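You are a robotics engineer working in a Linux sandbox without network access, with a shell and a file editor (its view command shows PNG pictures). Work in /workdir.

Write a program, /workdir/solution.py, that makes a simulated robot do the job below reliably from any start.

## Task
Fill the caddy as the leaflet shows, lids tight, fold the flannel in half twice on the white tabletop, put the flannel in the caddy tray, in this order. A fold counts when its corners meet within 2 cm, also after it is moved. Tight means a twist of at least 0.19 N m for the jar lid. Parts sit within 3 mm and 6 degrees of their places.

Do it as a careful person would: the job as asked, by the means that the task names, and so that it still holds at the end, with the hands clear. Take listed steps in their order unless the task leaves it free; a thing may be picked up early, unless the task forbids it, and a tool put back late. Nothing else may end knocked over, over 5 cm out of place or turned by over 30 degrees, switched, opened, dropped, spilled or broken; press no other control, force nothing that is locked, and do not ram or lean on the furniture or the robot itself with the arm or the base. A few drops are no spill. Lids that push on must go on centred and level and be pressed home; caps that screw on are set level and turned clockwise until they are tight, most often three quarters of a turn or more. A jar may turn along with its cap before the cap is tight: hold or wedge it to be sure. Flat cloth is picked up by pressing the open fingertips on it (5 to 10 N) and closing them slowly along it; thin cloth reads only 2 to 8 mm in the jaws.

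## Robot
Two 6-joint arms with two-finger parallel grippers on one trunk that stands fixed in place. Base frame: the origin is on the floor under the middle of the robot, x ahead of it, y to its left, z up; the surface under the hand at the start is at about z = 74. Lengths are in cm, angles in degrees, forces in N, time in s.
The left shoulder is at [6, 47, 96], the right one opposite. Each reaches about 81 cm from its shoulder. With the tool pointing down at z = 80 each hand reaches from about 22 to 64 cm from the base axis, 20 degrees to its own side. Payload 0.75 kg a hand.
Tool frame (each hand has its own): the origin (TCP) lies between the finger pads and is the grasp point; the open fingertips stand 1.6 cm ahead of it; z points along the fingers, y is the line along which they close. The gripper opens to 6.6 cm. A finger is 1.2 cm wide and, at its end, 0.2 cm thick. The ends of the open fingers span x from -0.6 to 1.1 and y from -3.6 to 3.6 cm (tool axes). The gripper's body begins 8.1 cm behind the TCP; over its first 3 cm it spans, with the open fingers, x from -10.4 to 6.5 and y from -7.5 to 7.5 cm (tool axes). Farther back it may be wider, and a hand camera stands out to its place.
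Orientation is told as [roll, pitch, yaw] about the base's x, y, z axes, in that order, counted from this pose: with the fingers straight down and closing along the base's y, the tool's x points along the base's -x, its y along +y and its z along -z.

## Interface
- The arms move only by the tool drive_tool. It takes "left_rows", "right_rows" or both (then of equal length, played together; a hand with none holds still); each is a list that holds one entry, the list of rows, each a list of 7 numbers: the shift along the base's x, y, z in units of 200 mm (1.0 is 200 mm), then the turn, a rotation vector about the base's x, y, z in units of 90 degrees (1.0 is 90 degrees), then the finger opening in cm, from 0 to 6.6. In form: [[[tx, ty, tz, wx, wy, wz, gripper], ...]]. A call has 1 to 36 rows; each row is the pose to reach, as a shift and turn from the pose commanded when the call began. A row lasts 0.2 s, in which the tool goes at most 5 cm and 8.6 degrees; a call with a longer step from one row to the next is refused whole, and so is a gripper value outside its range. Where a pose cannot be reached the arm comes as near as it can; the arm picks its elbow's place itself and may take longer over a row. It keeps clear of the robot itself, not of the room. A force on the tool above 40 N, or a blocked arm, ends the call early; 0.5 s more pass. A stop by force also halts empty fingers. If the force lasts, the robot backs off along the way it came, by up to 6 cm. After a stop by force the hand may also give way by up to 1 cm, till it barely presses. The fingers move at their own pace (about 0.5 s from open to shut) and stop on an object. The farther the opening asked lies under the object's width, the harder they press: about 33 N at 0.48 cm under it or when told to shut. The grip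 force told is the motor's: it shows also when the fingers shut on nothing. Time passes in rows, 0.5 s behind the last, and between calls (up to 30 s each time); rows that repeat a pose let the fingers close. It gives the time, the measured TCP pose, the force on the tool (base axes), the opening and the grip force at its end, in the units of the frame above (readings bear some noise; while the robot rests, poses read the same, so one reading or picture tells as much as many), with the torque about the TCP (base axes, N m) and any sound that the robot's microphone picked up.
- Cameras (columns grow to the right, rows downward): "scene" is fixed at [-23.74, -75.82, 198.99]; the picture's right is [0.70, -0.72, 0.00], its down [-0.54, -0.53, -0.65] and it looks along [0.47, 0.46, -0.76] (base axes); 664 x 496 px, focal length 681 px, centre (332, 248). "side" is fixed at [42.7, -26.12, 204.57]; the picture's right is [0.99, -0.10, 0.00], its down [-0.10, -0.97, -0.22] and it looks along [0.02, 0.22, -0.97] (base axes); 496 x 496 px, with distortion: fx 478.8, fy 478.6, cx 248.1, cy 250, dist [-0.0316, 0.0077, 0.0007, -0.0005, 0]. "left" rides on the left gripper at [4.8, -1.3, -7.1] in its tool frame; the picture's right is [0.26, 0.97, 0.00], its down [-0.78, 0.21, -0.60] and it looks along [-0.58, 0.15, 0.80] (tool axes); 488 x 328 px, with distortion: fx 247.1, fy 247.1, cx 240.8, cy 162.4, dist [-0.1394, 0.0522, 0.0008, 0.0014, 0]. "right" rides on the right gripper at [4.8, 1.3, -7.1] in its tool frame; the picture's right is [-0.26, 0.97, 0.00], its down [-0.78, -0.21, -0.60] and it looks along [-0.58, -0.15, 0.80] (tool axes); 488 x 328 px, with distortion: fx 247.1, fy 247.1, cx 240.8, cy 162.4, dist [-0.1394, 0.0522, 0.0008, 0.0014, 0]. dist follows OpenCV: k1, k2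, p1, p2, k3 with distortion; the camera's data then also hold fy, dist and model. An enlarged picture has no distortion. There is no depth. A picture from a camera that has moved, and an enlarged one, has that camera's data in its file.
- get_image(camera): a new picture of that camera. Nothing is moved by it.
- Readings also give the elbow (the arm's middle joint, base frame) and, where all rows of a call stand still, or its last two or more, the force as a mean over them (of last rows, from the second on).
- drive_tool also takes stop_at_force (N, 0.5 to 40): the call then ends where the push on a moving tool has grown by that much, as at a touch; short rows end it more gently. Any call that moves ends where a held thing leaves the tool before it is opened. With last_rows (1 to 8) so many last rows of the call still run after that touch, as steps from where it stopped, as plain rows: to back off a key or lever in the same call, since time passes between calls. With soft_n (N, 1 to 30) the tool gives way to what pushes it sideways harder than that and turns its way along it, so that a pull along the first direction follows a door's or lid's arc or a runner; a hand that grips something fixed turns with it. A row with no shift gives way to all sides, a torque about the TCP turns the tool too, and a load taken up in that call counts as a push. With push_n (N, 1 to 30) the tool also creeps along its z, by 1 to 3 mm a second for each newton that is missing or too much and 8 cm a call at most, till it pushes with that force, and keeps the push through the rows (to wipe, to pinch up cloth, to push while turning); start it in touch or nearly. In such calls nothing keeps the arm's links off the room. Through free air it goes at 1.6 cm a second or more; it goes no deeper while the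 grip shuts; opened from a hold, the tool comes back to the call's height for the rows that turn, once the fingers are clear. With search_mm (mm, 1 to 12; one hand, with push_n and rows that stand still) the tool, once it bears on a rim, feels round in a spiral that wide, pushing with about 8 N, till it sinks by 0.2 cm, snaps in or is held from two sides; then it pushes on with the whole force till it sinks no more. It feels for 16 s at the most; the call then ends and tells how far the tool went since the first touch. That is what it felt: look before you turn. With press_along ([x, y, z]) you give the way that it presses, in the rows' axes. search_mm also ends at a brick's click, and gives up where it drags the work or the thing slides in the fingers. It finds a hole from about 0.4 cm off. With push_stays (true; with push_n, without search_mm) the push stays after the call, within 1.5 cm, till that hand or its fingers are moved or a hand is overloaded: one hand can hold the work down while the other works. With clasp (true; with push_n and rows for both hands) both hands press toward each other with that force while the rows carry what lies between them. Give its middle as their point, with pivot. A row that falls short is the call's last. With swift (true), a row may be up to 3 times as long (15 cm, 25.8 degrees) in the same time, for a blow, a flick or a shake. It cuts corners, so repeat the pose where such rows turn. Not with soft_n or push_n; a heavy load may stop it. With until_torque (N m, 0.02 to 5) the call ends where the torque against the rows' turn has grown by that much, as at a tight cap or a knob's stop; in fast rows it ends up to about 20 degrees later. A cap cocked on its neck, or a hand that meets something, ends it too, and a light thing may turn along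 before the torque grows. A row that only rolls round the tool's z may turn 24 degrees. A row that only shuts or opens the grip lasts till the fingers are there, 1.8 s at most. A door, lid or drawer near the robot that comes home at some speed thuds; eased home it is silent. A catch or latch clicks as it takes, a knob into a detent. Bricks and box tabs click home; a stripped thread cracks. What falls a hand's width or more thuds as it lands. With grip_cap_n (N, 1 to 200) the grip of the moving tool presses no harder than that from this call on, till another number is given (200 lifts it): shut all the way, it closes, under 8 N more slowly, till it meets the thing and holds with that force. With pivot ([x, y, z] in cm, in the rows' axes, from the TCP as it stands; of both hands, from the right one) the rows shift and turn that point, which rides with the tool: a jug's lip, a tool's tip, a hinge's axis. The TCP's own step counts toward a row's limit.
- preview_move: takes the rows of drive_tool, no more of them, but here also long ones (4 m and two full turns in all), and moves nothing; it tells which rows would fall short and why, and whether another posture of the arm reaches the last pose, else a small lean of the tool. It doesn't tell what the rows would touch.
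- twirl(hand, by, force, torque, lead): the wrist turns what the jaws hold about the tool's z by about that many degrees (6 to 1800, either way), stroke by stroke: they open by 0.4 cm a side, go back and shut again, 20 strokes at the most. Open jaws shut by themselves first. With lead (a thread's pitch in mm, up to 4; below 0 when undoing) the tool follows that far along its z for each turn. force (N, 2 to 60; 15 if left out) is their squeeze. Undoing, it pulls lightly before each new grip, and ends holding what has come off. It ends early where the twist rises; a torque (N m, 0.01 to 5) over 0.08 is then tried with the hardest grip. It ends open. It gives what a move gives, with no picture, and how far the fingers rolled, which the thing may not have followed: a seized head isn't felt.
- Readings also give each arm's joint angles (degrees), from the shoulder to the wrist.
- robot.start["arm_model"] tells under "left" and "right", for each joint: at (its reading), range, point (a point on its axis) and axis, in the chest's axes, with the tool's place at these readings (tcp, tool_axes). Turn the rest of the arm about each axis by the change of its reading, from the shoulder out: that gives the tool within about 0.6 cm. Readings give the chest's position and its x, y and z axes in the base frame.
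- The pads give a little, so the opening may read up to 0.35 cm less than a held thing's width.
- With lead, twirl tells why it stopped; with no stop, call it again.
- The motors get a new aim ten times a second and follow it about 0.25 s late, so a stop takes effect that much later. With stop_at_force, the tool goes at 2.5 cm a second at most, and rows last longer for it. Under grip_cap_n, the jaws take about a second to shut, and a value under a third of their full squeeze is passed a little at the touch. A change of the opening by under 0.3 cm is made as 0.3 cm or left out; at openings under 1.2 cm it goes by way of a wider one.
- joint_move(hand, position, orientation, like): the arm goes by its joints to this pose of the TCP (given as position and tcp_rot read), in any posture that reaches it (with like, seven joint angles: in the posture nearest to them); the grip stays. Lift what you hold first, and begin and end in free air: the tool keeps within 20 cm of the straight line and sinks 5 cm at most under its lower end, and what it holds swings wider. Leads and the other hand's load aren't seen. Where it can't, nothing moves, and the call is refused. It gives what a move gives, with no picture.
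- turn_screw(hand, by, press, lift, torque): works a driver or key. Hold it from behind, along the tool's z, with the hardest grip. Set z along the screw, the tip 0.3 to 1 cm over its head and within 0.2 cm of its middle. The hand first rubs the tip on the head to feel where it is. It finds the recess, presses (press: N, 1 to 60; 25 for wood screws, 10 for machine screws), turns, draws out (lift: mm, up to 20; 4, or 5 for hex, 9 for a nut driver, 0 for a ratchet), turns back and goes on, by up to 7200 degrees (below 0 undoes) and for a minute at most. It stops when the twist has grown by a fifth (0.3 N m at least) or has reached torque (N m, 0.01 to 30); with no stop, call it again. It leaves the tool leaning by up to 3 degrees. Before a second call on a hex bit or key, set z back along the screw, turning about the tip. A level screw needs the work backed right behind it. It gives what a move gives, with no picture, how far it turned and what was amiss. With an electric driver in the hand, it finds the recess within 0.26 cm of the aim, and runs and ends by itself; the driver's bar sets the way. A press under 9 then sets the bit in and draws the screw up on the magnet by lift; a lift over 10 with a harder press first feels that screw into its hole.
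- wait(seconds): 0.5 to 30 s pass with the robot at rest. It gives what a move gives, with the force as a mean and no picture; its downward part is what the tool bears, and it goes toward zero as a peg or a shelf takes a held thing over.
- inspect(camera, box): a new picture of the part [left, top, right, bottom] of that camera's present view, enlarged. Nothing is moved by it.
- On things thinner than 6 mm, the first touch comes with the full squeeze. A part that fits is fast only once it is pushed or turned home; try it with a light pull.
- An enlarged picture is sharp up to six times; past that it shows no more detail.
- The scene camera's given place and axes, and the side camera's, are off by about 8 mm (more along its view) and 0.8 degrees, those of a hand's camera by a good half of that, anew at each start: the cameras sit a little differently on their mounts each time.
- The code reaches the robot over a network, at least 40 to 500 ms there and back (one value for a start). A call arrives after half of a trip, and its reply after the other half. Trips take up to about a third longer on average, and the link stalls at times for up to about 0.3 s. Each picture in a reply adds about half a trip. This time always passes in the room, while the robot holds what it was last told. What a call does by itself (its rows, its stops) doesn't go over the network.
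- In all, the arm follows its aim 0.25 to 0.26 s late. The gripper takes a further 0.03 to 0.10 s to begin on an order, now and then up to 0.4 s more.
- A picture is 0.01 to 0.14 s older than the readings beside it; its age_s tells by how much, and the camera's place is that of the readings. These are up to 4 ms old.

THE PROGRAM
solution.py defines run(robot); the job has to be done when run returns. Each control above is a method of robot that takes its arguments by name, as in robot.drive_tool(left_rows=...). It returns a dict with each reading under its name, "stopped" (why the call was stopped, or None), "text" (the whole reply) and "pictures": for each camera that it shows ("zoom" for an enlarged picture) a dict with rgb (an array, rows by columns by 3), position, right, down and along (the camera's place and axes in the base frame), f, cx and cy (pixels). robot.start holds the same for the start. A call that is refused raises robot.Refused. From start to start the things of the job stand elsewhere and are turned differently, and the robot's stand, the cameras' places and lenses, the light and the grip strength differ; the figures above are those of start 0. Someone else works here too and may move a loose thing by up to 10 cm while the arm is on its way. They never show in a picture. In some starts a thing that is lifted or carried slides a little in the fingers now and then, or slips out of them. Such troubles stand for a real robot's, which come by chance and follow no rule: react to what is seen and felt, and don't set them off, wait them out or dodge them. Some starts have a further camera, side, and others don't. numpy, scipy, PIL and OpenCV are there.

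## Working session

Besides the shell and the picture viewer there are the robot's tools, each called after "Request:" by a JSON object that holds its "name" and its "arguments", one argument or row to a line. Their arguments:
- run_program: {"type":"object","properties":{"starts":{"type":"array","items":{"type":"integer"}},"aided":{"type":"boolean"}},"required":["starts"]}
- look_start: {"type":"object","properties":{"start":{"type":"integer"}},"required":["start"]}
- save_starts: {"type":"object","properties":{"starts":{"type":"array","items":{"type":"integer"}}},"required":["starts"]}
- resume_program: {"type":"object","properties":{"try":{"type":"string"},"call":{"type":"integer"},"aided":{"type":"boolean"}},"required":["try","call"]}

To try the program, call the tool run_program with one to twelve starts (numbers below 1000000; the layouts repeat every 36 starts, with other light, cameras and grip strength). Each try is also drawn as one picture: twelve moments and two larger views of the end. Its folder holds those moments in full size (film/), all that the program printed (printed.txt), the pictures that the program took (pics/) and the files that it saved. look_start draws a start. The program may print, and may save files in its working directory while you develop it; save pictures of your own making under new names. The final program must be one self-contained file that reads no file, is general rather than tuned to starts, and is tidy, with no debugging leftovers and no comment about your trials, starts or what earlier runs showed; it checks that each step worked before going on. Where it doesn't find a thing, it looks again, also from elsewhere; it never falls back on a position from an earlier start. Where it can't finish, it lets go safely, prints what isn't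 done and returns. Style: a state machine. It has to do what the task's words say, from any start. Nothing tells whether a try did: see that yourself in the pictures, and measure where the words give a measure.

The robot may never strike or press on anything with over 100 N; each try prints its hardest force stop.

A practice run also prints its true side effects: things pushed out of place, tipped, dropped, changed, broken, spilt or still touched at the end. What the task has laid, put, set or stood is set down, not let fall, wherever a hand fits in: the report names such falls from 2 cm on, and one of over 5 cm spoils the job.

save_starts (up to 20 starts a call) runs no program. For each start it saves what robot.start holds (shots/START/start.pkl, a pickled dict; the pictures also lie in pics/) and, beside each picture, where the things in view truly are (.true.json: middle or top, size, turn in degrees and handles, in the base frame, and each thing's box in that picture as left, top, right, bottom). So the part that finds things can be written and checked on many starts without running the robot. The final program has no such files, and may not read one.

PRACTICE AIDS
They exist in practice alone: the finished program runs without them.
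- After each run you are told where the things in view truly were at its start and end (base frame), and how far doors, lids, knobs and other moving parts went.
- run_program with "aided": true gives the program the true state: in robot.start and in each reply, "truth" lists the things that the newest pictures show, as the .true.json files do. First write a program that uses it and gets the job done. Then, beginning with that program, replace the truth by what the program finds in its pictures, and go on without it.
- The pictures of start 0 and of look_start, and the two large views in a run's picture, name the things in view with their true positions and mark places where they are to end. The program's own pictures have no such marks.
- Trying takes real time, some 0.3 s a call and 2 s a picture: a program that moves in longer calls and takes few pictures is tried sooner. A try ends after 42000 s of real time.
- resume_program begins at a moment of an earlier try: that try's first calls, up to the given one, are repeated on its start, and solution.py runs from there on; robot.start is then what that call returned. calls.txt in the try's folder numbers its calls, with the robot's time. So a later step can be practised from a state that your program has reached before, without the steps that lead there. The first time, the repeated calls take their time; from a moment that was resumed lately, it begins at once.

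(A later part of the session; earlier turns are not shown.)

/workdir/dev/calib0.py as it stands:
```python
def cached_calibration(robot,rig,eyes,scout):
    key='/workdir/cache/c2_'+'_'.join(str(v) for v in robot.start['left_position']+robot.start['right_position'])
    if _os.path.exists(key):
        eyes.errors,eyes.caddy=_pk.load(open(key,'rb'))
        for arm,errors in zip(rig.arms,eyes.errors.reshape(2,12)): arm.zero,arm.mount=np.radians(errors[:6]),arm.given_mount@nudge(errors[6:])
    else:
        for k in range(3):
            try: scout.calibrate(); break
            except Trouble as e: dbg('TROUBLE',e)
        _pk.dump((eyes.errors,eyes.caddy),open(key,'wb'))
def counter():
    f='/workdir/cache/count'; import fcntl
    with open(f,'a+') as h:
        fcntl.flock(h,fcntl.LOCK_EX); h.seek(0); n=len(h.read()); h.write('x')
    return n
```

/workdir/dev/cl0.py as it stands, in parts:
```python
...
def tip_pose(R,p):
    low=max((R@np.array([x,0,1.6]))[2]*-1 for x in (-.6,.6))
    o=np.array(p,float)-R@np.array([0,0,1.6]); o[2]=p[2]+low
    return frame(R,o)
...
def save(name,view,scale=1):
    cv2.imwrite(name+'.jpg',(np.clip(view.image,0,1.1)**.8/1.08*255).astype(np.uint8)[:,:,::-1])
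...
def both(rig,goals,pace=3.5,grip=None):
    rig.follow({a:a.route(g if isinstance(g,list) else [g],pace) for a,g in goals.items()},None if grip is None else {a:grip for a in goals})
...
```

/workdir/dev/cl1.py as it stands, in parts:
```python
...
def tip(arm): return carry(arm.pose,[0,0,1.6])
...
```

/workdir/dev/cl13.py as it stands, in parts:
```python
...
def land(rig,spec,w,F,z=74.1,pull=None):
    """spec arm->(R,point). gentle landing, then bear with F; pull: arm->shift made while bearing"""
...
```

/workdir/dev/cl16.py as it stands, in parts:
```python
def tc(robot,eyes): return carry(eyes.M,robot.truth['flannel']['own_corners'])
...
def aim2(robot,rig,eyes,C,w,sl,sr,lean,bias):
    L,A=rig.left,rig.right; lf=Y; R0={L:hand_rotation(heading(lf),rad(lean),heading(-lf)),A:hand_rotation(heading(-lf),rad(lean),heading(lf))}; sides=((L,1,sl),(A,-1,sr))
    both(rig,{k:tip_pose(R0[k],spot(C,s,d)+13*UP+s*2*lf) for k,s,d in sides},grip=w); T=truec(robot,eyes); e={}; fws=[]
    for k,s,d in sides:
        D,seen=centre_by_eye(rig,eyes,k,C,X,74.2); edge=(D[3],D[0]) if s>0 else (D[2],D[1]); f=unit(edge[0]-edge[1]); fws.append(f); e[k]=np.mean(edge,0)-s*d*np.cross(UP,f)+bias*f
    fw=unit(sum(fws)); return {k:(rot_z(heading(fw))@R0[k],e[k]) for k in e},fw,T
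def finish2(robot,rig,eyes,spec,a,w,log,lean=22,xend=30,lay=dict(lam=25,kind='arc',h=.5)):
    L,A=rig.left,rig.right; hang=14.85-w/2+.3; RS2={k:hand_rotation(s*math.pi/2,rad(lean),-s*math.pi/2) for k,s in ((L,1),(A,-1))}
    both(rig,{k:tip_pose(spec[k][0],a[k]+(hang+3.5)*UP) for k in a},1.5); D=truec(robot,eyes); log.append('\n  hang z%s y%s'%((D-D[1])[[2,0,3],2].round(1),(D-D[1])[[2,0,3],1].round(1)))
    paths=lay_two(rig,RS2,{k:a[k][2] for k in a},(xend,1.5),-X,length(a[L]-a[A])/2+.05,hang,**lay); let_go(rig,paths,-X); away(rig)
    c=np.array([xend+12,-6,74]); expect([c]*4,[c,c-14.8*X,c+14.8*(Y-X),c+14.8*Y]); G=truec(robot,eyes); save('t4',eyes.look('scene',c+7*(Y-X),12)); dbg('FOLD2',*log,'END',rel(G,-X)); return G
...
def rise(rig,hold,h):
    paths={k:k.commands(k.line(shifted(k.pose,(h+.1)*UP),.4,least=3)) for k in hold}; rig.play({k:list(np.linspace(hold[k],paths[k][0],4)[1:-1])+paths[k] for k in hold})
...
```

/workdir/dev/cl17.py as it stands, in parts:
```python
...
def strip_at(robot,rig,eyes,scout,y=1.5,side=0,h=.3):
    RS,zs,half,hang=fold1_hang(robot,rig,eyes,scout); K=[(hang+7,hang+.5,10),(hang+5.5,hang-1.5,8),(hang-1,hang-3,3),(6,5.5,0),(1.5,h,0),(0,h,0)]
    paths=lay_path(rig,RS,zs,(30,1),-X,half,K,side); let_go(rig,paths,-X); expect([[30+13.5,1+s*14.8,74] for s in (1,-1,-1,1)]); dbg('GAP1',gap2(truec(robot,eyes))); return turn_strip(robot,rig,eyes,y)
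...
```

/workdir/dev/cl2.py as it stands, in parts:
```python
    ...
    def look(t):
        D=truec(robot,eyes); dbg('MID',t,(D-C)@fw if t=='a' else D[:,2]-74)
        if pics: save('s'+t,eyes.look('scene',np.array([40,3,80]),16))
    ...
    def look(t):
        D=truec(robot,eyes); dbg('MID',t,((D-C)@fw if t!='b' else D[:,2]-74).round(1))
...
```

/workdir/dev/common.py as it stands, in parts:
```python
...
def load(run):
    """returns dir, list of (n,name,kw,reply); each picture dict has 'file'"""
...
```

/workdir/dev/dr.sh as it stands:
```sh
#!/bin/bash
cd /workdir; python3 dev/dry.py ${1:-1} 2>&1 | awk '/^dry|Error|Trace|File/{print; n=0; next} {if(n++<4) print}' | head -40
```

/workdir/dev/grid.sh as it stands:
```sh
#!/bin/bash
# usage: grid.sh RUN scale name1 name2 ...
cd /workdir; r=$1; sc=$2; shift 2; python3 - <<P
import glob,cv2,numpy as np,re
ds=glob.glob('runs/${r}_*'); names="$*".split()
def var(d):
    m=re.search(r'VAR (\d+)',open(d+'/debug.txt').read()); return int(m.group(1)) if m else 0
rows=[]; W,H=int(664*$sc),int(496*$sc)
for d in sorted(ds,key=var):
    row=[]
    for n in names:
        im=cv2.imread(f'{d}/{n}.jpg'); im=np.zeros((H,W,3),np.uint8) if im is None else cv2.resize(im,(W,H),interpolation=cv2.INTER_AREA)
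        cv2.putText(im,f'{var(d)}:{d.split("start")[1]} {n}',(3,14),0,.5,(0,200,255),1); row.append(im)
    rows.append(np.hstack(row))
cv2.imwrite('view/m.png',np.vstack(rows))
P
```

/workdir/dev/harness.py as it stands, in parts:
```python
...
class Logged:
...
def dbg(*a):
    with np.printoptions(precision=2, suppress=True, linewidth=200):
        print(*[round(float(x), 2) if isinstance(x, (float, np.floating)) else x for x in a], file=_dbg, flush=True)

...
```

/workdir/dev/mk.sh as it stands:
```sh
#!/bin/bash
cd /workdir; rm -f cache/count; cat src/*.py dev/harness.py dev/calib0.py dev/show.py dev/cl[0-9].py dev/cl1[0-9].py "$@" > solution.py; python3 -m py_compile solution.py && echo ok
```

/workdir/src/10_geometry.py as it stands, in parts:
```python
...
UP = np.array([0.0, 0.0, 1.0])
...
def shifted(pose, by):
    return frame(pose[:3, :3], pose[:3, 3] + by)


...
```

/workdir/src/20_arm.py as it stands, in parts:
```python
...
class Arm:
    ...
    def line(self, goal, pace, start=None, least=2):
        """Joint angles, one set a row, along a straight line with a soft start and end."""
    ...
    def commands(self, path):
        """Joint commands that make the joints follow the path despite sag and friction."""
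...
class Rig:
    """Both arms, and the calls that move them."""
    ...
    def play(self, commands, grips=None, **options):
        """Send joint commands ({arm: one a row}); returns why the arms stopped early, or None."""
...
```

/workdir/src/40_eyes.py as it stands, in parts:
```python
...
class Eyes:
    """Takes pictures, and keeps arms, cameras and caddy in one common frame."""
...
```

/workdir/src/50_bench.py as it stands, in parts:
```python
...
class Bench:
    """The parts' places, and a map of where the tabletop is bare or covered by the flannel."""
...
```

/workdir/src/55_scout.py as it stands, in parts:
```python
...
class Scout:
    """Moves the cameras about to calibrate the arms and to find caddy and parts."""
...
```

```bash
cd /workdir; cat > dev/cl18.py <<'E'
def shut2(rig,hold,to,rows=2):
    for k in range(4):
        seq={a:np.append(np.repeat(np.arange(min(a.grip,a.width+.1)-.33,to[a]+.2,-.33),rows),[to[a]]*3) for a in hold}; n=max(map(len,seq.values()))
        if not rig.play({a:[hold[a]]*n for a in hold},seq): break
def wide_ridge(robot,rig,eyes,C,c1,shift,ws,w=6.6,F=7,sl=3.0,sr=2.8,lean=22,h=.4):
    L,A=rig.left,rig.right; spec,fw,T=aim2(robot,rig,eyes,C,w,sl,sr,lean,0); lf=np.cross(UP,fw); log=['c1 %.1f shift %.2f ws %.1f off %.2f'%(c1,shift,ws,(T[2]+T[3]-T[0]-T[1])@fw/2)]
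    def note(i):
        v=eyes.look('right',spec[A][1]-1.5*lf+1.2*UP,5); save('s%d'%i,v); D=tc(robot,eyes)-T
        log.append('\n  w%.2f/%.2f tip %.1f %.1f u%s y%s'%(L.width,A.width,*[(tip(k)-T.mean(0))@fw for k in spec],(D@fw)[[2,1,0,3]].round(1),(D@lf)[[2,1,0,3]].round(1)))
    if c1:
        hold,a=land(rig,spec,w,F,73.9); shut2(rig,hold,{k:w-c1 for k in a}); rise(rig,{A:hold[A]},1.0); rig.play({A:[A.q+A.lag]*3},{A:w})
    else:
        both(rig,{A:tip_pose(spec[A][0],spec[A][1]+5*UP)}); hold,a=land(rig,{L:spec[L]},w,F,73.9); shut2(rig,hold,{L:0})
    note(0); hr,ar=land(rig,{A:(spec[A][0],spec[A][1]+shift*fw)},w,F,73.9); hold[A]=hr[A]; a[A]=ar[A]-shift*fw
    shut2(rig,hold,{L:0,A:ws}); note(1); rise(rig,{A:hold[A]},h); note(2)
    path=A.commands(A.line(shifted(A.pose,((a[A]-tip(A))@fw)*fw),.1,least=6)); seq=np.linspace(ws,1.0,len(path)); rig.play({A:path},{A:seq}); shut2(rig,{A:path[-1]},{A:0},1); note(3)
    return finish2(robot,rig,eyes,spec,a,w-.5,log)
E
cat > dev/exp55.py <<'E'
def main(robot):
    robot=Logged(robot); n=counter(); rig=Rig(robot); eyes=Eyes(rig); bench=Bench(eyes); scout=Scout(rig,eyes,bench); cached_calibration(robot,rig,eyes,scout); dbg('VAR',n)
    C=strip_at(robot,rig,eyes,scout,1.5); wide_ridge(robot,rig,eyes,C,*((0,-.5,2.5),(1.65,-.6,2.6))[n%2])
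E
dev/mk.sh dev/exp55.py; dev/dr.sh 2 2>&1 | grep -v done; rm -f cache/count
```

```text
ok
```

Request:
{"name": "run_program", "arguments": {
  "starts": [33,105,141,177,213,249],
  "aided": true
}}

```text
start 33: the program ran to its end; ended at 145 s after 78 calls; force stops 0; side effects: none; picture: runs/072_start33/film.png
truly, at the start (base frame, cm): caddy middle [46.9, -31.0, 75.5], turned 70.0 degrees; soaking jar middle [32.6, 28.0, 76.8], turned -9.0 degrees; ring sieve middle [32.9, 40.0, 76.3], turned 20.0 degrees; silver wash bottle middle [48.6, 54.4, 78.5], turned 135.0 degrees; eye loupe middle [44.2, 34.2, 76.2], turned -122.0 degrees; ring brush middle [26.3, 32.2, 78.5], turned -59.0 degrees; jar lid middle [54.0, 41.6, 74.7], turned 42.0 degrees; bottle cap middle [50.0, 23.3, 75.0], turned -127.0 degrees; flannel middle [47.0, 6.3, 74.2], its own corners [[30.8, 19.1, 74.1], [33.7, -9.3, 74.3], [63.2, -6.6, 74.1], [60.5, 21.9, 74.1]], 97% lying open; white tabletop top [56.2, 7.5, 74.0], turned -90.0 degrees; caddy tray top [42.6, -29.5, 74.8], turned 70.0 degrees
truly, at the end (base frame, cm): caddy middle [46.9, -31.0, 75.5], turned 70.0 degrees; soaking jar middle [32.6, 28.0, 76.8], turned -9.0 degrees; ring sieve middle [32.9, 40.0, 76.3], turned 20.0 degrees; silver wash bottle middle [48.6, 54.4, 78.5], turned 135.0 degrees; eye loupe middle [44.2, 34.2, 76.2], turned -122.0 degrees; ring brush middle [26.3, 32.2, 78.5], turned -59.0 degrees; jar lid middle [54.0, 41.6, 74.7], turned 42.0 degrees; bottle cap middle [50.0, 23.3, 75.0], turned -127.0 degrees; flannel middle [34.1, 1.6, 74.8], its own corners [[41.9, -5.7, 74.1], [40.5, -3.6, 74.1], [39.2, -5.0, 74.1], [42.2, -6.1, 74.2]], 26% lying open; white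 tabletop top [56.2, 7.5, 74.0], turned -90.0 degrees; caddy tray top [42.6, -29.5, 74.8], turned 70.0 degrees

start 105: the program ran to its end; ended at 173 s after 76 calls; force stops 0; side effects: none; picture: runs/072_start105/film.png
truly, at the start (base frame, cm): caddy middle [46.9, -31.1, 75.5], turned 70.0 degrees; soaking jar middle [32.6, 27.9, 76.8], turned -9.0 degrees; ring sieve middle [32.9, 40.0, 76.3], turned 20.0 degrees; silver wash bottle middle [48.6, 54.3, 78.5], turned 135.0 degrees; eye loupe middle [44.2, 34.2, 76.2], turned -122.0 degrees; ring brush middle [26.3, 32.2, 78.5], turned -59.0 degrees; jar lid middle [54.0, 41.6, 74.7], turned 42.0 degrees; bottle cap middle [50.0, 23.3, 75.0], turned -127.0 degrees; flannel middle [47.0, 6.3, 74.2], its own corners [[30.8, 19.1, 74.1], [33.6, -9.3, 74.3], [63.2, -6.6, 74.1], [60.5, 21.9, 74.1]], 97% lying open; white tabletop top [56.2, 7.5, 74.0], turned -90.0 degrees; caddy tray top [42.6, -29.5, 74.8], turned 70.0 degrees
truly, at the end (base frame, cm): caddy middle [46.9, -31.1, 75.5], turned 70.0 degrees; soaking jar middle [32.6, 27.9, 76.8], turned -9.0 degrees; ring sieve middle [32.9, 40.0, 76.3], turned 20.0 degrees; silver wash bottle middle [48.6, 54.3, 78.5], turned 135.0 degrees; eye loupe middle [44.2, 34.2, 76.2], turned -122.0 degrees; ring brush middle [26.3, 32.2, 78.5], turned -59.0 degrees; jar lid middle [54.0, 41.6, 74.7], turned 42.0 degrees; bottle cap middle [50.0, 23.3, 75.0], turned -127.0 degrees; flannel middle [34.9, 1.9, 74.5], its own corners [[43.7, -2.8, 74.2], [43.4, -3.0, 74.1], [40.0, -6.9, 74.1], [42.5, -5.2, 74.1]], 28% lying open; white tabletop top [56.2, 7.5, 74.0], turned -90.0 degrees; caddy tray top [42.6, -29.5, 74.8], turned 70.0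 degrees

start 141: the program ran to its end; ended at 170 s after 76 calls; force stops 0; side effects: none; picture: runs/072_start141/film.png
truly, at the start (base frame, cm): caddy middle [46.9, -31.1, 75.5], turned 70.0 degrees; soaking jar middle [32.6, 27.9, 76.8], turned -9.0 degrees; ring sieve middle [32.9, 40.0, 76.3], turned 20.0 degrees; silver wash bottle middle [48.6, 54.3, 78.5], turned 135.0 degrees; eye loupe middle [44.2, 34.2, 76.2], turned -122.0 degrees; ring brush middle [26.3, 32.2, 78.5], turned -59.0 degrees; jar lid middle [54.0, 41.6, 74.7], turned 42.0 degrees; bottle cap middle [50.0, 23.3, 75.0], turned -127.0 degrees; flannel middle [47.0, 6.3, 74.2], its own corners [[30.8, 19.1, 74.1], [33.6, -9.3, 74.3], [63.2, -6.6, 74.1], [60.5, 21.9, 74.1]], 97% lying open; white tabletop top [56.2, 7.5, 74.0], turned -90.0 degrees; caddy tray top [42.6, -29.5, 74.8], turned 70.0 degrees
truly, at the end (base frame, cm): caddy middle [46.9, -31.1, 75.5], turned 70.0 degrees; soaking jar middle [32.6, 27.9, 76.8], turned -9.0 degrees; ring sieve middle [32.9, 40.0, 76.3], turned 20.0 degrees; silver wash bottle middle [48.6, 54.3, 78.5], turned 135.0 degrees; eye loupe middle [44.2, 34.2, 76.2], turned -122.0 degrees; ring brush middle [26.3, 32.2, 78.5], turned -59.0 degrees; jar lid middle [54.0, 41.6, 74.7], turned 42.0 degrees; bottle cap middle [50.0, 23.3, 75.0], turned -127.0 degrees; flannel middle [34.7, 1.1, 74.4], its own corners [[42.0, -5.8, 74.3], [41.7, -5.8, 74.2], [40.5, -6.7, 74.1], [42.0, -6.3, 74.4]], 27% lying open; white tabletop top [56.2, 7.5, 74.0], turned -90.0 degrees; caddy tray top [42.6, -29.5, 74.8], turned 70.0 degrees

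start 177: the program ran to its end; ended at 162 s after 77 calls; force stops 0; side effects: none; picture: runs/072_start177/film.png
truly, at the start (base frame, cm): caddy middle [46.9, -31.1, 75.5], turned 70.0 degrees; soaking jar middle [32.6, 27.9, 76.8], turned -9.0 degrees; ring sieve middle [32.9, 40.0, 76.3], turned 20.0 degrees; silver wash bottle middle [48.6, 54.3, 78.5], turned 135.0 degrees; eye loupe middle [44.2, 34.2, 76.2], turned -122.0 degrees; ring brush middle [26.3, 32.2, 78.5], turned -59.0 degrees; jar lid middle [54.0, 41.6, 74.7], turned 42.0 degrees; bottle cap middle [50.0, 23.3, 75.0], turned -127.0 degrees; flannel middle [47.0, 6.3, 74.2], its own corners [[30.8, 19.1, 74.1], [33.6, -9.3, 74.3], [63.2, -6.6, 74.1], [60.5, 21.9, 74.1]], 97% lying open; white tabletop top [56.2, 7.5, 74.0], turned -90.0 degrees; caddy tray top [42.6, -29.5, 74.8], turned 70.0 degrees
truly, at the end (base frame, cm): caddy middle [46.9, -31.1, 75.5], turned 70.0 degrees; soaking jar middle [32.6, 27.9, 76.8], turned -9.0 degrees; ring sieve middle [32.9, 40.0, 76.3], turned 20.0 degrees; silver wash bottle middle [48.6, 54.3, 78.5], turned 135.0 degrees; eye loupe middle [44.2, 34.2, 76.2], turned -122.0 degrees; ring brush middle [26.3, 32.2, 78.5], turned -59.0 degrees; jar lid middle [54.0, 41.6, 74.7], turned 42.0 degrees; bottle cap middle [50.0, 23.3, 75.0], turned -127.0 degrees; flannel middle [35.2, 2.1, 74.6], its own corners [[45.4, -0.1, 74.2], [45.1, 0.2, 74.1], [40.2, -6.9, 74.1], [41.3, -6.1, 74.1]], 30% lying open; white tabletop top [56.2, 7.5, 74.0], turned -90.0 degrees; caddy tray top [42.6, -29.5, 74.8], turned 70.0 degrees

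start 213: the program ran to its end; ended at 165 s after 77 calls; force stops 0; side effects: none; picture: runs/072_start213/film.png
truly, at the start (base frame, cm): caddy middle [46.9, -31.0, 75.5], turned 70.0 degrees; soaking jar middle [32.6, 28.0, 76.8], turned -9.0 degrees; ring sieve middle [32.9, 40.0, 76.3], turned 20.0 degrees; silver wash bottle middle [48.6, 54.4, 78.5], turned 135.0 degrees; eye loupe middle [44.2, 34.2, 76.2], turned -122.0 degrees; ring brush middle [26.3, 32.2, 78.5], turned -59.0 degrees; jar lid middle [54.0, 41.6, 74.7], turned 42.0 degrees; bottle cap middle [50.0, 23.3, 75.0], turned -127.0 degrees; flannel middle [47.0, 6.3, 74.2], its own corners [[30.8, 19.1, 74.1], [33.7, -9.3, 74.3], [63.2, -6.6, 74.1], [60.5, 21.9, 74.1]], 97% lying open; white tabletop top [56.2, 7.5, 74.0], turned -90.0 degrees; caddy tray top [42.6, -29.5, 74.8], turned 70.0 degrees
truly, at the end (base frame, cm): caddy middle [46.9, -31.0, 75.5], turned 70.0 degrees; soaking jar middle [32.6, 28.0, 76.8], turned -9.0 degrees; ring sieve middle [32.9, 40.0, 76.3], turned 20.0 degrees; silver wash bottle middle [48.6, 54.4, 78.5], turned 135.0 degrees; eye loupe middle [44.2, 34.2, 76.2], turned -122.0 degrees; ring brush middle [26.3, 32.2, 78.5], turned -59.0 degrees; jar lid middle [54.0, 41.6, 74.7], turned 42.0 degrees; bottle cap middle [50.0, 23.3, 75.0], turned -127.0 degrees; flannel middle [35.4, 3.3, 74.8], its own corners [[46.4, 3.0, 74.5], [45.5, 4.3, 74.3], [40.6, -5.4, 74.1], [41.9, -4.8, 74.1]], 29% lying open; white tabletop top [56.2, 7.5, 74.0], turned -90.0 degrees; caddy tray top [42.6, -29.5, 74.8], turned 70.0 degrees

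start 249: the program ran to its end; ended at 154 s after 77 calls; force stops 0; side effects: none; picture: runs/072_start249/film.png
truly, at the start (base frame, cm): caddy middle [46.9, -31.0, 75.5], turned 70.0 degrees; soaking jar middle [32.6, 28.0, 76.8], turned -9.0 degrees; ring sieve middle [32.9, 40.0, 76.3], turned 20.0 degrees; silver wash bottle middle [48.6, 54.4, 78.5], turned 135.0 degrees; eye loupe middle [44.2, 34.2, 76.2], turned -122.0 degrees; ring brush middle [26.3, 32.2, 78.5], turned -59.0 degrees; jar lid middle [54.0, 41.6, 74.7], turned 42.0 degrees; bottle cap middle [50.0, 23.3, 75.0], turned -127.0 degrees; flannel middle [47.0, 6.3, 74.2], its own corners [[30.8, 19.1, 74.1], [33.7, -9.3, 74.3], [63.2, -6.6, 74.1], [60.5, 21.9, 74.1]], 97% lying open; white tabletop top [56.2, 7.5, 74.0], turned -90.0 degrees; caddy tray top [42.6, -29.5, 74.8], turned 70.0 degrees
truly, at the end (base frame, cm): caddy middle [46.9, -31.0, 75.5], turned 70.0 degrees; soaking jar middle [32.6, 28.0, 76.8], turned -9.0 degrees; ring sieve middle [32.9, 40.0, 76.3], turned 20.0 degrees; silver wash bottle middle [48.6, 54.4, 78.5], turned 135.0 degrees; eye loupe middle [44.2, 34.2, 76.2], turned -122.0 degrees; ring brush middle [26.3, 32.2, 78.5], turned -59.0 degrees; jar lid middle [54.0, 41.6, 74.7], turned 42.0 degrees; bottle cap middle [50.0, 23.3, 75.0], turned -127.0 degrees; flannel middle [34.8, 1.5, 74.5], its own corners [[42.7, -4.9, 74.2], [42.1, -5.0, 74.1], [40.1, -6.6, 74.1], [42.7, -5.2, 74.3]], 26% lying open; white tabletop top [56.2, 7.5, 74.0], turned -90.0 degrees; caddy tray top [42.6, -29.5, 74.8], turned 70.0 degrees
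```

```bash
cd /workdir; for d in runs/072_*; do echo $d; grep -E 'GAP1|FOLD2|^  |STOP|CRASH' $d/debug.txt | cut -c1-170; done; dev/grid.sh 072 0.42 s0 s1 s2 s3 t4
```

```text
runs/072_start105
GAP1 0.40/0.20 0.50/0.30
FOLD2 c1 1.6 shift -0.60 ws 2.6 off 0.33 
  w4.79/6.61 tip 0.3 -0.0 u[ 0.9  0.9 -1.  -1. ] y[ 0.1  0.1 -0.1 -0.1] 
  w0.31/2.44 tip 0.5 -0.4 u[ 3.2  3.3 -2.7 -2.7] y[0.3 0.2 0.1 0.3] 
  w0.31/2.44 tip 0.5 -0.6 u[ 3.2  3.2 -2.7 -2.7] y[0.3 0.2 0.1 0.2] 
  w0.31/0.84 tip 0.5 0.2 u[ 4.5  3.4 -2.7 -2.7] y[-0.5  0.2  0.1  0.3] 
  hang z[3.  0.2 1.5] y[-3.5  0.6 -2. ] END -3.4/-3.9 0.3/0.2 -0.9/-2.2 s5.52
runs/072_start141
GAP1 0.50/0.20 0.50/0.20
FOLD2 c1 0.0 shift -0.50 ws 2.5 off 0.28 
  w0.37/6.60 tip 0.0 0.1 u[ 0.6  0.8 -0.6 -0.7] y[3.1 3.2 2.8 2.9] 
  w0.37/2.40 tip 0.0 -0.6 u[ 2.8  2.9 -2.7 -2.8] y[0.8 0.9 0.6 0.7] 
  w0.37/2.33 tip 0.0 -0.7 u[ 2.5  2.6 -2.4 -2.6] y[0.9 1.  0.7 0.8] 
  w0.37/0.48 tip 0.1 -0.0 u[ 3.6  3.6 -2.5 -2.7] y[0.  0.  0.7 0.7] 
  hang z[ 1.  -0.1  0.2] y[-1.  -0.  -0.4] END -1.2/-0.9 0.3/-0.0 0.3/-0.5 s1.76
runs/072_start177
GAP1 0.50/0.20 0.30/0.30
FOLD2 c1 0.0 shift -0.50 ws 2.5 off 0.27 
  w0.40/6.59 tip 0.2 -0.1 u[ 0.7  0.9 -0.4 -0.5] y[3.2 3.1 2.3 2.5] 
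  w0.40/2.58 tip 0.3 -0.6 u[ 3.   2.9 -2.5 -2.8] y[0.7 0.8 0.1 0.3] 
  w0.40/2.50 tip 0.3 -0.7 u[ 2.9  2.8 -2.5 -2.8] y[0.7 0.8 0.1 0.3] 
  w0.40/0.65 tip 0.3 -0.3 u[ 4.   3.  -2.7 -2.9] y[-0.1  0.7 -0.1  0.1] 
  hang z[ 4.2 -0.1  3. ] y[-6.7  0.1 -5.8] END -4.9/-7.1 0.3/-0.3 -3.8/-6.3 s8.63
runs/072_start213
GAP1 0.30/0.40 0.60/0.20
FOLD2 c1 1.6 shift -0.60 ws 2.6 off 0.33 
  w4.85/6.60 tip 0.5 0.2 u[ 1.1  1.2 -0.4 -0.5] y[-0.  -0.   0.4  0.5] 
  w0.34/2.47 tip 0.4 -0.2 u[ 3.8  3.8 -2.2 -2.3] y[-0.2 -0.3  1.   1.2] 
  w0.34/2.45 tip 0.4 -0.0 u[ 3.8  3.8 -2.1 -2.1] y[-0.1 -0.2  1.2  1.4] 
  w0.34/0.84 tip 0.4 0.6 u[ 4.1  3.9 -2.1 -2.3] y[-0.2 -0.2  1.2  1.3] 
  hang z[ 4.9 -0.2  3.7] y[-8.3 -1.  -6.7] END -5.0/-9.7 0.9/-1.3 -3.7/-9.1 s10.87
runs/072_start249
GAP1 0.40/0.30 0.50/0.40
FOLD2 c1 0.0 shift -0.50 ws 2.5 off 0.33 
  w0.37/6.58 tip 0.4 -0.3 u[ 0.9  1.  -0.5 -0.4] y[3.1 3.1 2.5 2.7] 
  w0.36/2.34 tip 0.4 -0.8 u[ 3.4  3.5 -2.5 -2.6] y[0.8 0.8 0.4 0.5] 
  w0.36/2.62 tip 0.4 -0.8 u[ 3.1  3.3 -2.3 -2.4] y[1.  0.9 0.5 0.6] 
  w0.36/0.73 tip 0.4 -0.2 u[ 4.1  3.2 -2.4 -2.5] y[0.1 0.7 0.3 0.4] 
  hang z[ 1.8 -0.2 -0.1] y[-1.5  0.2 -0.1] END -2.0/-1.6 0.6/0.1 0.6/-0.2 s3.11
runs/072_start33
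GAP1 0.60/0.10 0.50/0.30
FOLD2 c1 1.6 shift -0.60 ws 2.6 off 0.22 
  w4.91/6.57 tip 0.4 0.1 u[ 0.8  0.8 -0.5 -0.5] y[ 0.1 -0.  -0.1  0. ] 
  w0.36/2.52 tip 0.4 -0.6 u[ 2.9  2.9 -2.3 -2.3] y[0.5 0.4 0.2 0.3] 
  w0.36/2.49 tip 0.4 -0.7 u[ 3.   3.  -2.3 -2.4] y[0.7 0.4 0.1 0.2] 
  w0.36/0.41 tip 0.4 0.0 u[ 4.6  3.8 -2.9 -2.9] y[-0.   0.1 -0.4 -0.3] 
  hang z[ 0.4 -0.9 -0.8] y[ 0.4 -1.3 -1.9] END -1.3/-1.4 1.4/-2.1 1.7/-2.5 s3.20
```

View /workdir/view/m.png

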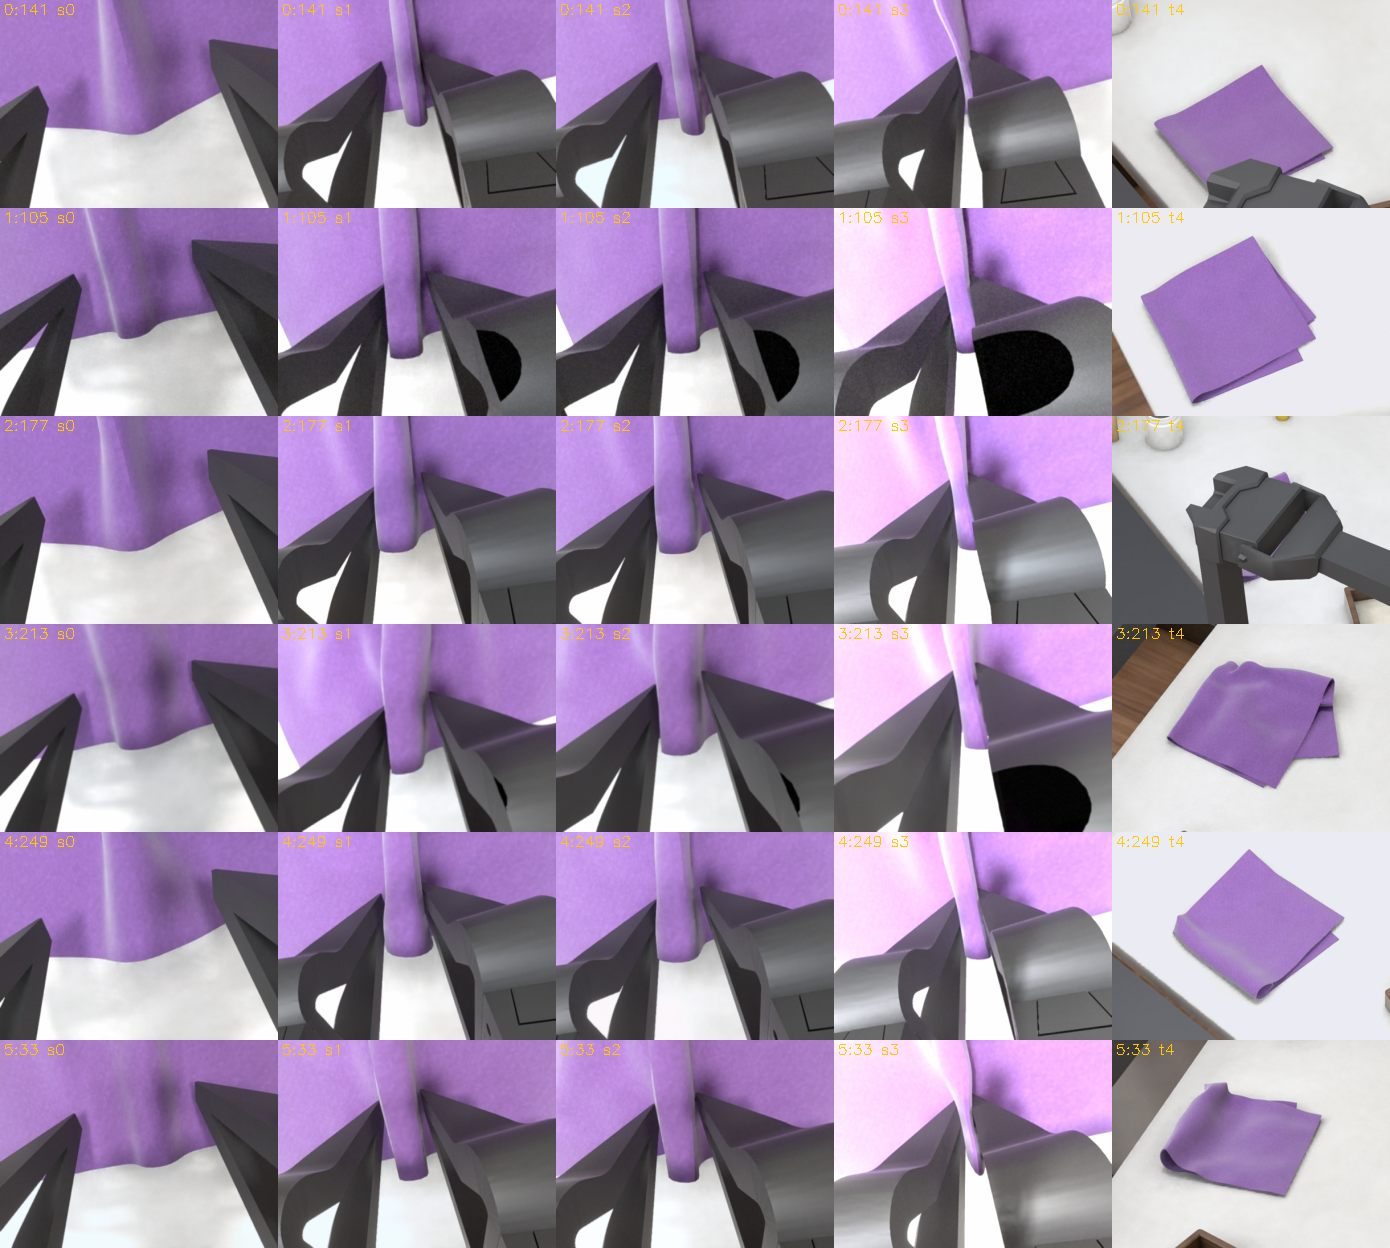

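```bash
cd /workdir
cat > dev/trace.py <<'E'
import pickle,sys,glob,numpy as np
for d in sorted(glob.glob('runs/%s_*'%sys.argv[1]))[:int(sys.argv[2])]:
    log=pickle.load(open(d+'/log.pkl','rb')); print(d,len(log),type(log[0]))
    e=log[5]; print([ (k if not isinstance(k,dict) else list(k.keys())) for k in e] if isinstance(e,(list,tuple)) else e.keys())
E
python3 dev/trace.py 072 1 | cut -c1-900; grep -A22 'class Logged' dev/harness.py | cut -c1-200
```

```text
runs/072_start105 4 <class 'int'>
class Logged:
    def __init__(self, robot):
        self._r = robot; self.start = robot.start; self.Refused = robot.Refused
        self.n = 0; self.truth = {}
        self._f = open('log.pkl', 'wb')
        self._put('start', {}, robot.start)
    def _put(self, name, kw, r):
        d = {k: v for k, v in r.items() if k != 'pictures'}
        d['pictures'] = {c: {k: v for k, v in p.items() if k != 'rgb'} for c, p in r.get('pictures', {}).items()}
        for t in r.get('truth') or []: self.truth[t['name']] = t
        _pk.dump((self.n, name, kw, d), self._f); self._f.flush()
    def __getattr__(self, name):
        fn = getattr(self._r, name)
        def call(**kw):
            self.n += 1
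            try: r = fn(**kw)
            except self.Refused as e:
                self._put(name, kw, {'refused': str(e)}); raise
            self._put(name, kw, r)
            return r
        return call
_dbg = open('debug.txt', 'w')
def dbg(*a):Traceback (most recent call last):
  File "/workdir/dev/trace.py", line 4, in <module>
    e=log[5]; print([ (k if not isinstance(k,dict) else list(k.keys())) for k in e] if isinstance(e,(list,tuple)) else e.keys())
      ~~~^^^
IndexError: tuple index out of range
```

```bash
cd /workdir; cat > dev/trace.py <<'E'
import pickle,sys,glob,numpy as np
def load(p):
    f=open(p,'rb')
    while True:
        try: yield pickle.load(f)
        except EOFError: return
for d in sorted(glob.glob('runs/%s_*'%sys.argv[1]))[:int(sys.argv[2])]:
    last=None; print(d)
    for n,name,kw,r in load(d+'/log.pkl'):
        for t in r.get('truth') or []:
            if t['name']=='flannel':
                C=np.array(t['own_corners'])
                if last is None or abs(C-last).max()>.15:
                    e=(C[0]-C[1]+C[3]-C[2]); e/=np.linalg.norm(e)
                    print(n,name[:5],'d %.2f'%((C[3]-C[0]+C[2]-C[1])@e/2),'len %.1f %.1f %.1f %.1f'%tuple(np.linalg.norm(C-np.roll(C,-1,0),axis=1)),'z',(C[:,2]-74).round(1),'w %.1f'%r.get('left_grip_width',0),'zl %.1f'%r.get('left_position',[0,0,0])[2]); last=C
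        if n>int(sys.argv[3]): break
E
python3 dev/trace.py 072 3 46; python3 - <<'E'
import json,glob,numpy as np
r=[]
for s in range(0,36,3):
    for f in glob.glob('/workdir/shots/%d/**/*scene*.true.json'%s,recursive=True)[:1]:
        T=json.load(open(f)); T=T if isinstance(T,list) else list(T.values())[0]
        for t in T:
            if t['name']=='flannel':
                C=np.array(t['own_corners']); e=(C[0]-C[1]+C[3]-C[2]); e/=np.linalg.norm(e); r.append(round((C[3]-C[0]+C[2]-C[1])@e/2,2))
print(r)
E
```

```text
runs/072_start105
0 start d -0.12 len 28.5 29.7 28.6 29.8 z [0.1 0.3 0.1 0.1] w 6.6 zl 103.7
14 drive d 0.50 len 29.9 29.8 29.6 29.9 z [0.1 0.3 0.1 0.1] w 2.0 zl 75.8
26 drive d 0.35 len 29.8 29.6 29.7 29.8 z [0.1 0.3 0.1 0.1] w 4.0 zl 75.8
28 drive d 0.36 len 29.9 26.5 29.9 26.3 z [0.1 0.3 0.1 0.1] w 0.2 zl 75.8
29 drive d 0.14 len 29.5 1.3 29.7 1.1 z [3.2 3.2 3.3 3.1] w 0.2 zl 92.3
30 drive d 0.15 len 29.5 1.4 29.6 1.5 z [3.3 3.3 3.5 3.5] w 0.2 zl 92.5
31 drive d 0.30 len 29.8 0.6 29.8 0.5 z [0.1 0.1 0.2 0.2] w 0.2 zl 76.5
32 drive d 0.25 len 29.9 0.6 29.8 0.5 z [0.1 0.1 0.2 0.2] w 6.0 zl 77.1
38 drive d 0.28 len 29.8 0.6 29.8 0.5 z [0.1 0.1 0.2 0.2] w 1.5 zl 75.8
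runs/072_start141
0 start d -0.12 len 28.5 29.7 28.6 29.8 z [0.1 0.3 0.1 0.1] w 6.6 zl 105.4
13 drive d -0.26 len 28.5 29.5 28.6 29.8 z [0.1 0.3 0.1 0.1] w 2.0 zl 75.8
14 drive d 0.35 len 30.0 29.8 29.6 29.9 z [0.1 0.1 0.1 0.1] w 2.0 zl 75.8
15 drive d 0.30 len 29.9 29.8 29.6 29.9 z [0.1 0.3 0.1 0.1] w 2.0 zl 78.7
28 drive d 0.27 len 29.9 26.4 29.9 26.4 z [0.1 0.3 0.1 0.1] w 0.2 zl 75.8
29 drive d 0.16 len 29.6 1.8 29.8 1.3 z [3.3 3.3 3.3 3.2] w 0.2 zl 92.4
30 drive d 0.03 len 29.6 1.5 29.6 1.3 z [3.4 3.5 3.7 3.5] w 0.2 zl 92.6
31 drive d 0.20 len 29.9 0.5 29.9 0.5 z [0.1 0.1 0.2 0.2] w 0.2 zl 76.5
38 drive d 0.23 len 29.8 0.6 29.7 0.5 z [0.1 0.1 0.2 0.2] w 1.5 zl 75.8
runs/072_start177
0 start d -0.12 len 28.5 29.7 28.6 29.8 z [0.1 0.3 0.1 0.1] w 6.6 zl 104.1
12 drive d -0.06 len 28.1 29.5 28.6 29.6 z [0.1 0.4 0.1 0.1] w 2.0 zl 75.8
14 drive d 0.45 len 30.0 29.8 29.7 29.8 z [0.1 0.3 0.1 0.1] w 2.0 zl 75.8
15 drive d 0.30 len 29.8 29.7 29.7 29.8 z [0.1 0.3 0.1 0.1] w 2.0 zl 78.8
26 drive d 0.30 len 29.9 29.7 29.6 29.6 z [0.1 0.3 0.1 0.1] w 4.0 zl 75.8
28 drive d 0.44 len 29.9 26.4 29.9 26.3 z [0.1 0.3 0.1 0.1] w 0.2 zl 75.8
29 drive d 0.18 len 29.7 1.2 29.7 1.4 z [3.2 3.2 3.2 3.1] w 0.2 zl 92.3
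30 drive d 0.16 len 29.7 1.1 29.7 1.3 z [3.4 3.3 3.4 3.5] w 0.2 zl 92.5
31 drive d 0.25 len 29.9 0.5 29.8 0.5 z [0.1 0.1 0.2 0.2] w 0.2 zl 76.5
37 drive d 0.20 len 29.5 0.5 29.5 0.5 z [0.1 0.1 0.2 0.2] w 1.5 zl 76.0
38 drive d 0.22 len 29.8 0.4 29.7 0.5 z [0.1 0.1 0.2 0.2] w 1.5 zl 75.8Traceback (most recent call last):
  File "<stdin>", line 6, in <module>
TypeError: 'float' object is not iterable
```

```bash
cd /workdir; grep -h GAP1 runs/069_*/debug.txt | cut -c1-200 | head -12; python3 - <<'E'
import json,glob,numpy as np,cv2
r=[];ims=[]
for s in range(0,36):
    fs=sorted(glob.glob('/workdir/shots/%d/**/*.true.json'%s,recursive=True))
    for f in fs:
        T=json.load(open(f)); T=T if isinstance(T,list) else [v for v in T.values() if isinstance(v,list) and v and isinstance(v[0],dict)][0]
        t=[t for t in T if t['name']=='flannel']
        if not t: continue
        t=t[0]; C=np.array(t['own_corners']); e=(C[0]-C[1]+C[3]-C[2]); e/=np.linalg.norm(e)
        if 'scene' in f: r.append('%d:%.2f/%.1f/%.1f'%(s,(C[3]-C[0]+C[2]-C[1])@e/2,np.linalg.norm(C[0]-C[1]),np.linalg.norm(C[2]-C[3])))
        if 'side' in f and len(ims)<6:
            b=[k for k in t if 'box' in k][0]; l,tp,rr,bt=map(int,t[b]); im=cv2.imread(f.replace('.true.json','.png'))[max(tp-6,0):bt+6,max(l-6,0):rr+6]; im=cv2.resize(im,(300,300),interpolation=cv2.INTER_CUBIC); g=im[:,:,1].astype(float); m=np.median(g); im=np.clip((g-m)*5+128,0,255).astype(np.uint8); cv2.putText(im,str(s),(3,18),0,.6,0,2); ims.append(im)
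print(*r); cv2.imwrite('view/m.png',np.vstack([np.hstack(ims[:3]),np.hstack(ims[3:6])]))
E
```

```text
0:-0.12/28.6/28.6 1:-0.12/28.6/28.6 2:-0.27/28.7/28.6 3:-0.18/28.5/28.7 4:-0.12/28.6/28.6 5:-0.12/28.6/28.6 6:-0.19/28.6/28.7 7:-0.16/28.5/28.6 8:-0.12/28.6/28.6 9:-0.12/28.6/28.6 10:-0.12/28.6/28.6 11:-0.12/28.6/28.6 12:-0.12/28.6/28.6 13:0.20/28.8/28.9 14:-0.21/28.4/28.6 15:-0.12/28.6/28.6 16:-0.12/28.6/28.6 17:-0.20/28.5/28.7 18:-0.09/28.7/28.7 19:-0.08/28.6/28.7 20:-0.22/28.6/28.7 21:-0.12/28.6/28.6 22:-0.19/28.6/28.7 23:-0.12/28.6/28.6 24:-0.12/28.6/28.6 25:-0.12/28.6/28.6 26:-0.14/28.5/28.7 27:-0.12/28.6/28.6 28:-0.19/28.6/28.6 29:-0.12/28.6/28.6 30:-0.12/28.6/28.6 31:-0.12/28.6/28.6 32:-0.12/28.6/28.6 33:-0.16/28.5/28.6 34:-0.15/28.6/28.7 35:-0.12/28.6/28.6
```

View /workdir/view/m.png

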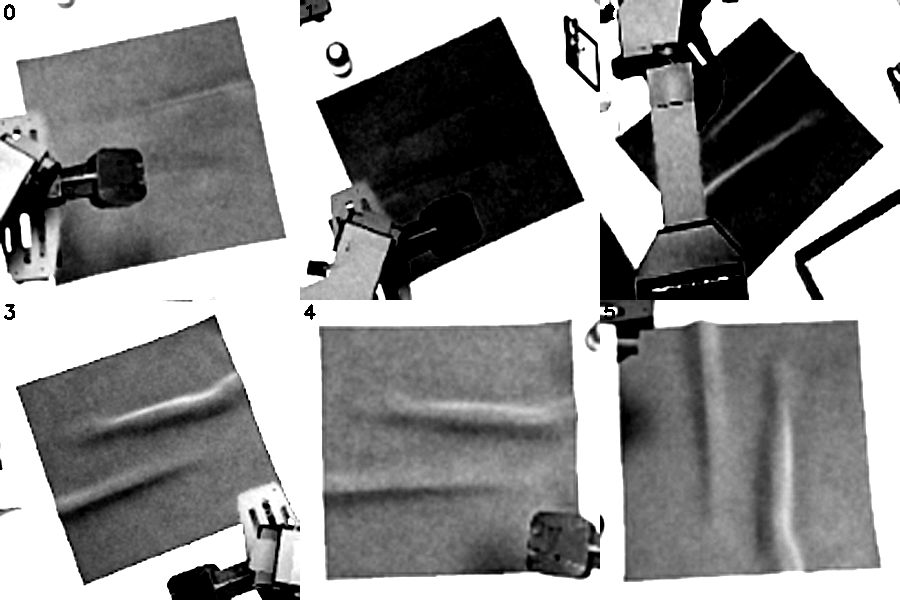

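```bash
cd /workdir; for d in runs/069_*; do echo $d; grep -v '^LAND\|^VAR\|^CAL' $d/debug.txt | cut -c1-190; done
```

```text
runs/069_start141
  hang 1.30/0.19 0.80/0.20 [ 0.  -0.1 -0.1 -0.1]
  side 0 0.50/0.30 0.40/0.30
  side -0.3 0.60/0.10 0.30/0.10
  side 0.3 0.50/0.20 0.30/0.40
  side 0 0.40/-0.00 0.20/0.10
  drag -4 0.50/-0.00 -0.20/0.00 lag 0.6
  drag -4 0.40/0.10 -0.90/0.10 lag 3.2
  drag 8 0.40/0.10 -0.40/0.10 lag 0.1
  final -0.45 0.60/-0.10 0.20/-0.00
FOLD2 (0,) h 0.0 off -0.07 
  w0.37/0.35 tip 0.1 -0.3 z -0.0 -0.2 u[ 2.7  2.7 -2.8 -3.3] y[ 0.4  0.4 -0.5 -0.4] 
  hang z[ 0.1 -0.3  0.6] y[-0.4 -0.1 -0.6] END -0.4/-0.2 0.6/-0.3 -0.3/-1.0 s1.14
runs/069_start177
  hang 1.30/0.09 1.40/0.09 [0.  0.  0.  0.1]
  side 0 0.20/0.30 0.50/0.30
  side -0.3 0.30/0.40 0.70/0.20
  side 0.3 0.30/0.30 0.60/0.40
  side 0 0.20/0.20 0.50/0.20
  drag -4 0.20/0.20 0.30/0.10 lag 0.3
  drag -4 0.30/0.10 -1.60/-0.99 lag 2.3
  drag 8 0.30/0.20 -0.80/0.20 lag -0.0
  final -0.45 0.60/-0.10 0.40/-0.30
FOLD2 (0,) h 0.0 off -0.17 
  w0.32/0.36 tip -0.0 -0.1 z -0.1 -0.2 u[ 3.   2.8 -2.8 -2.8] y[ 0.   0.  -0.2 -0. ] 
  hang z[ 0.  -0.1  0.1] y[-0.5 -0.7 -0.2] END -0.4/-0.4 0.2/-0.3 0.5/-0.4 s0.98
runs/069_start213
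  hang 0.90/0.49 1.50/0.09 [ 0.   0.  -0.1 -0.1]
  side 0 0.60/0.40 0.40/0.30
  side -0.3 0.40/0.40 0.30/0.10
  side 0.3 0.40/0.40 0.50/0.40
  side 0 0.30/0.30 0.30/0.10
  drag -4 0.40/0.40 0.00/0.00 lag 0.2
  drag -4 0.40/0.30 -0.90/0.01 lag 2.5
  drag 8 0.50/0.30 -0.40/0.00 lag -0.2
  final -0.45 0.90/-0.21 0.10/-0.30
FOLD2 (0,) h 0.0 off -0.18 
  w0.36/0.38 tip -0.1 0.0 z 0.2 -0.2 u[ 3.   2.9 -0.8 -2.7] y[0.  0.  3.2 1.4] 
  hang z[ 0.2 -2.4  0.2] y[-0.4  4.   1.1] END -0.5/-0.5 2.8/3.8 0.3/0.8 s5.42
runs/069_start33
  hang 1.80/0.29 1.50/0.19 [0. 0. 0. 0.]
  side 0 0.70/0.20 0.40/0.30
  side -0.3 0.40/0.20 0.60/0.20
  side 0.3 0.80/0.10 0.60/0.20
  side 0 0.90/-0.00 0.40/0.10
  drag -4 0.90/-0.10 0.10/-0.00 lag 0.3
  drag -4 1.00/-0.20 -1.30/-0.79 lag 2.3
  drag 8 1.00/-0.20 -0.90/-0.10 lag 0.0
  final 0.45 1.00/-0.00 0.30/0.20
FOLD2 (0,) h 0.0 off -0.03 
  w0.41/0.41 tip 0.1 0.1 z -0.1 -0.2 u[ 3.2  1.9 -3.  -3. ] y[ 0.1  0.9 -0.5 -0.3] 
  hang z[2.4 2.2 2.3] y[-2.4 -2.3 -2.9] END -2.8/-2.8 -1.7/-2.4 -1.7/-3.0 s3.97
```

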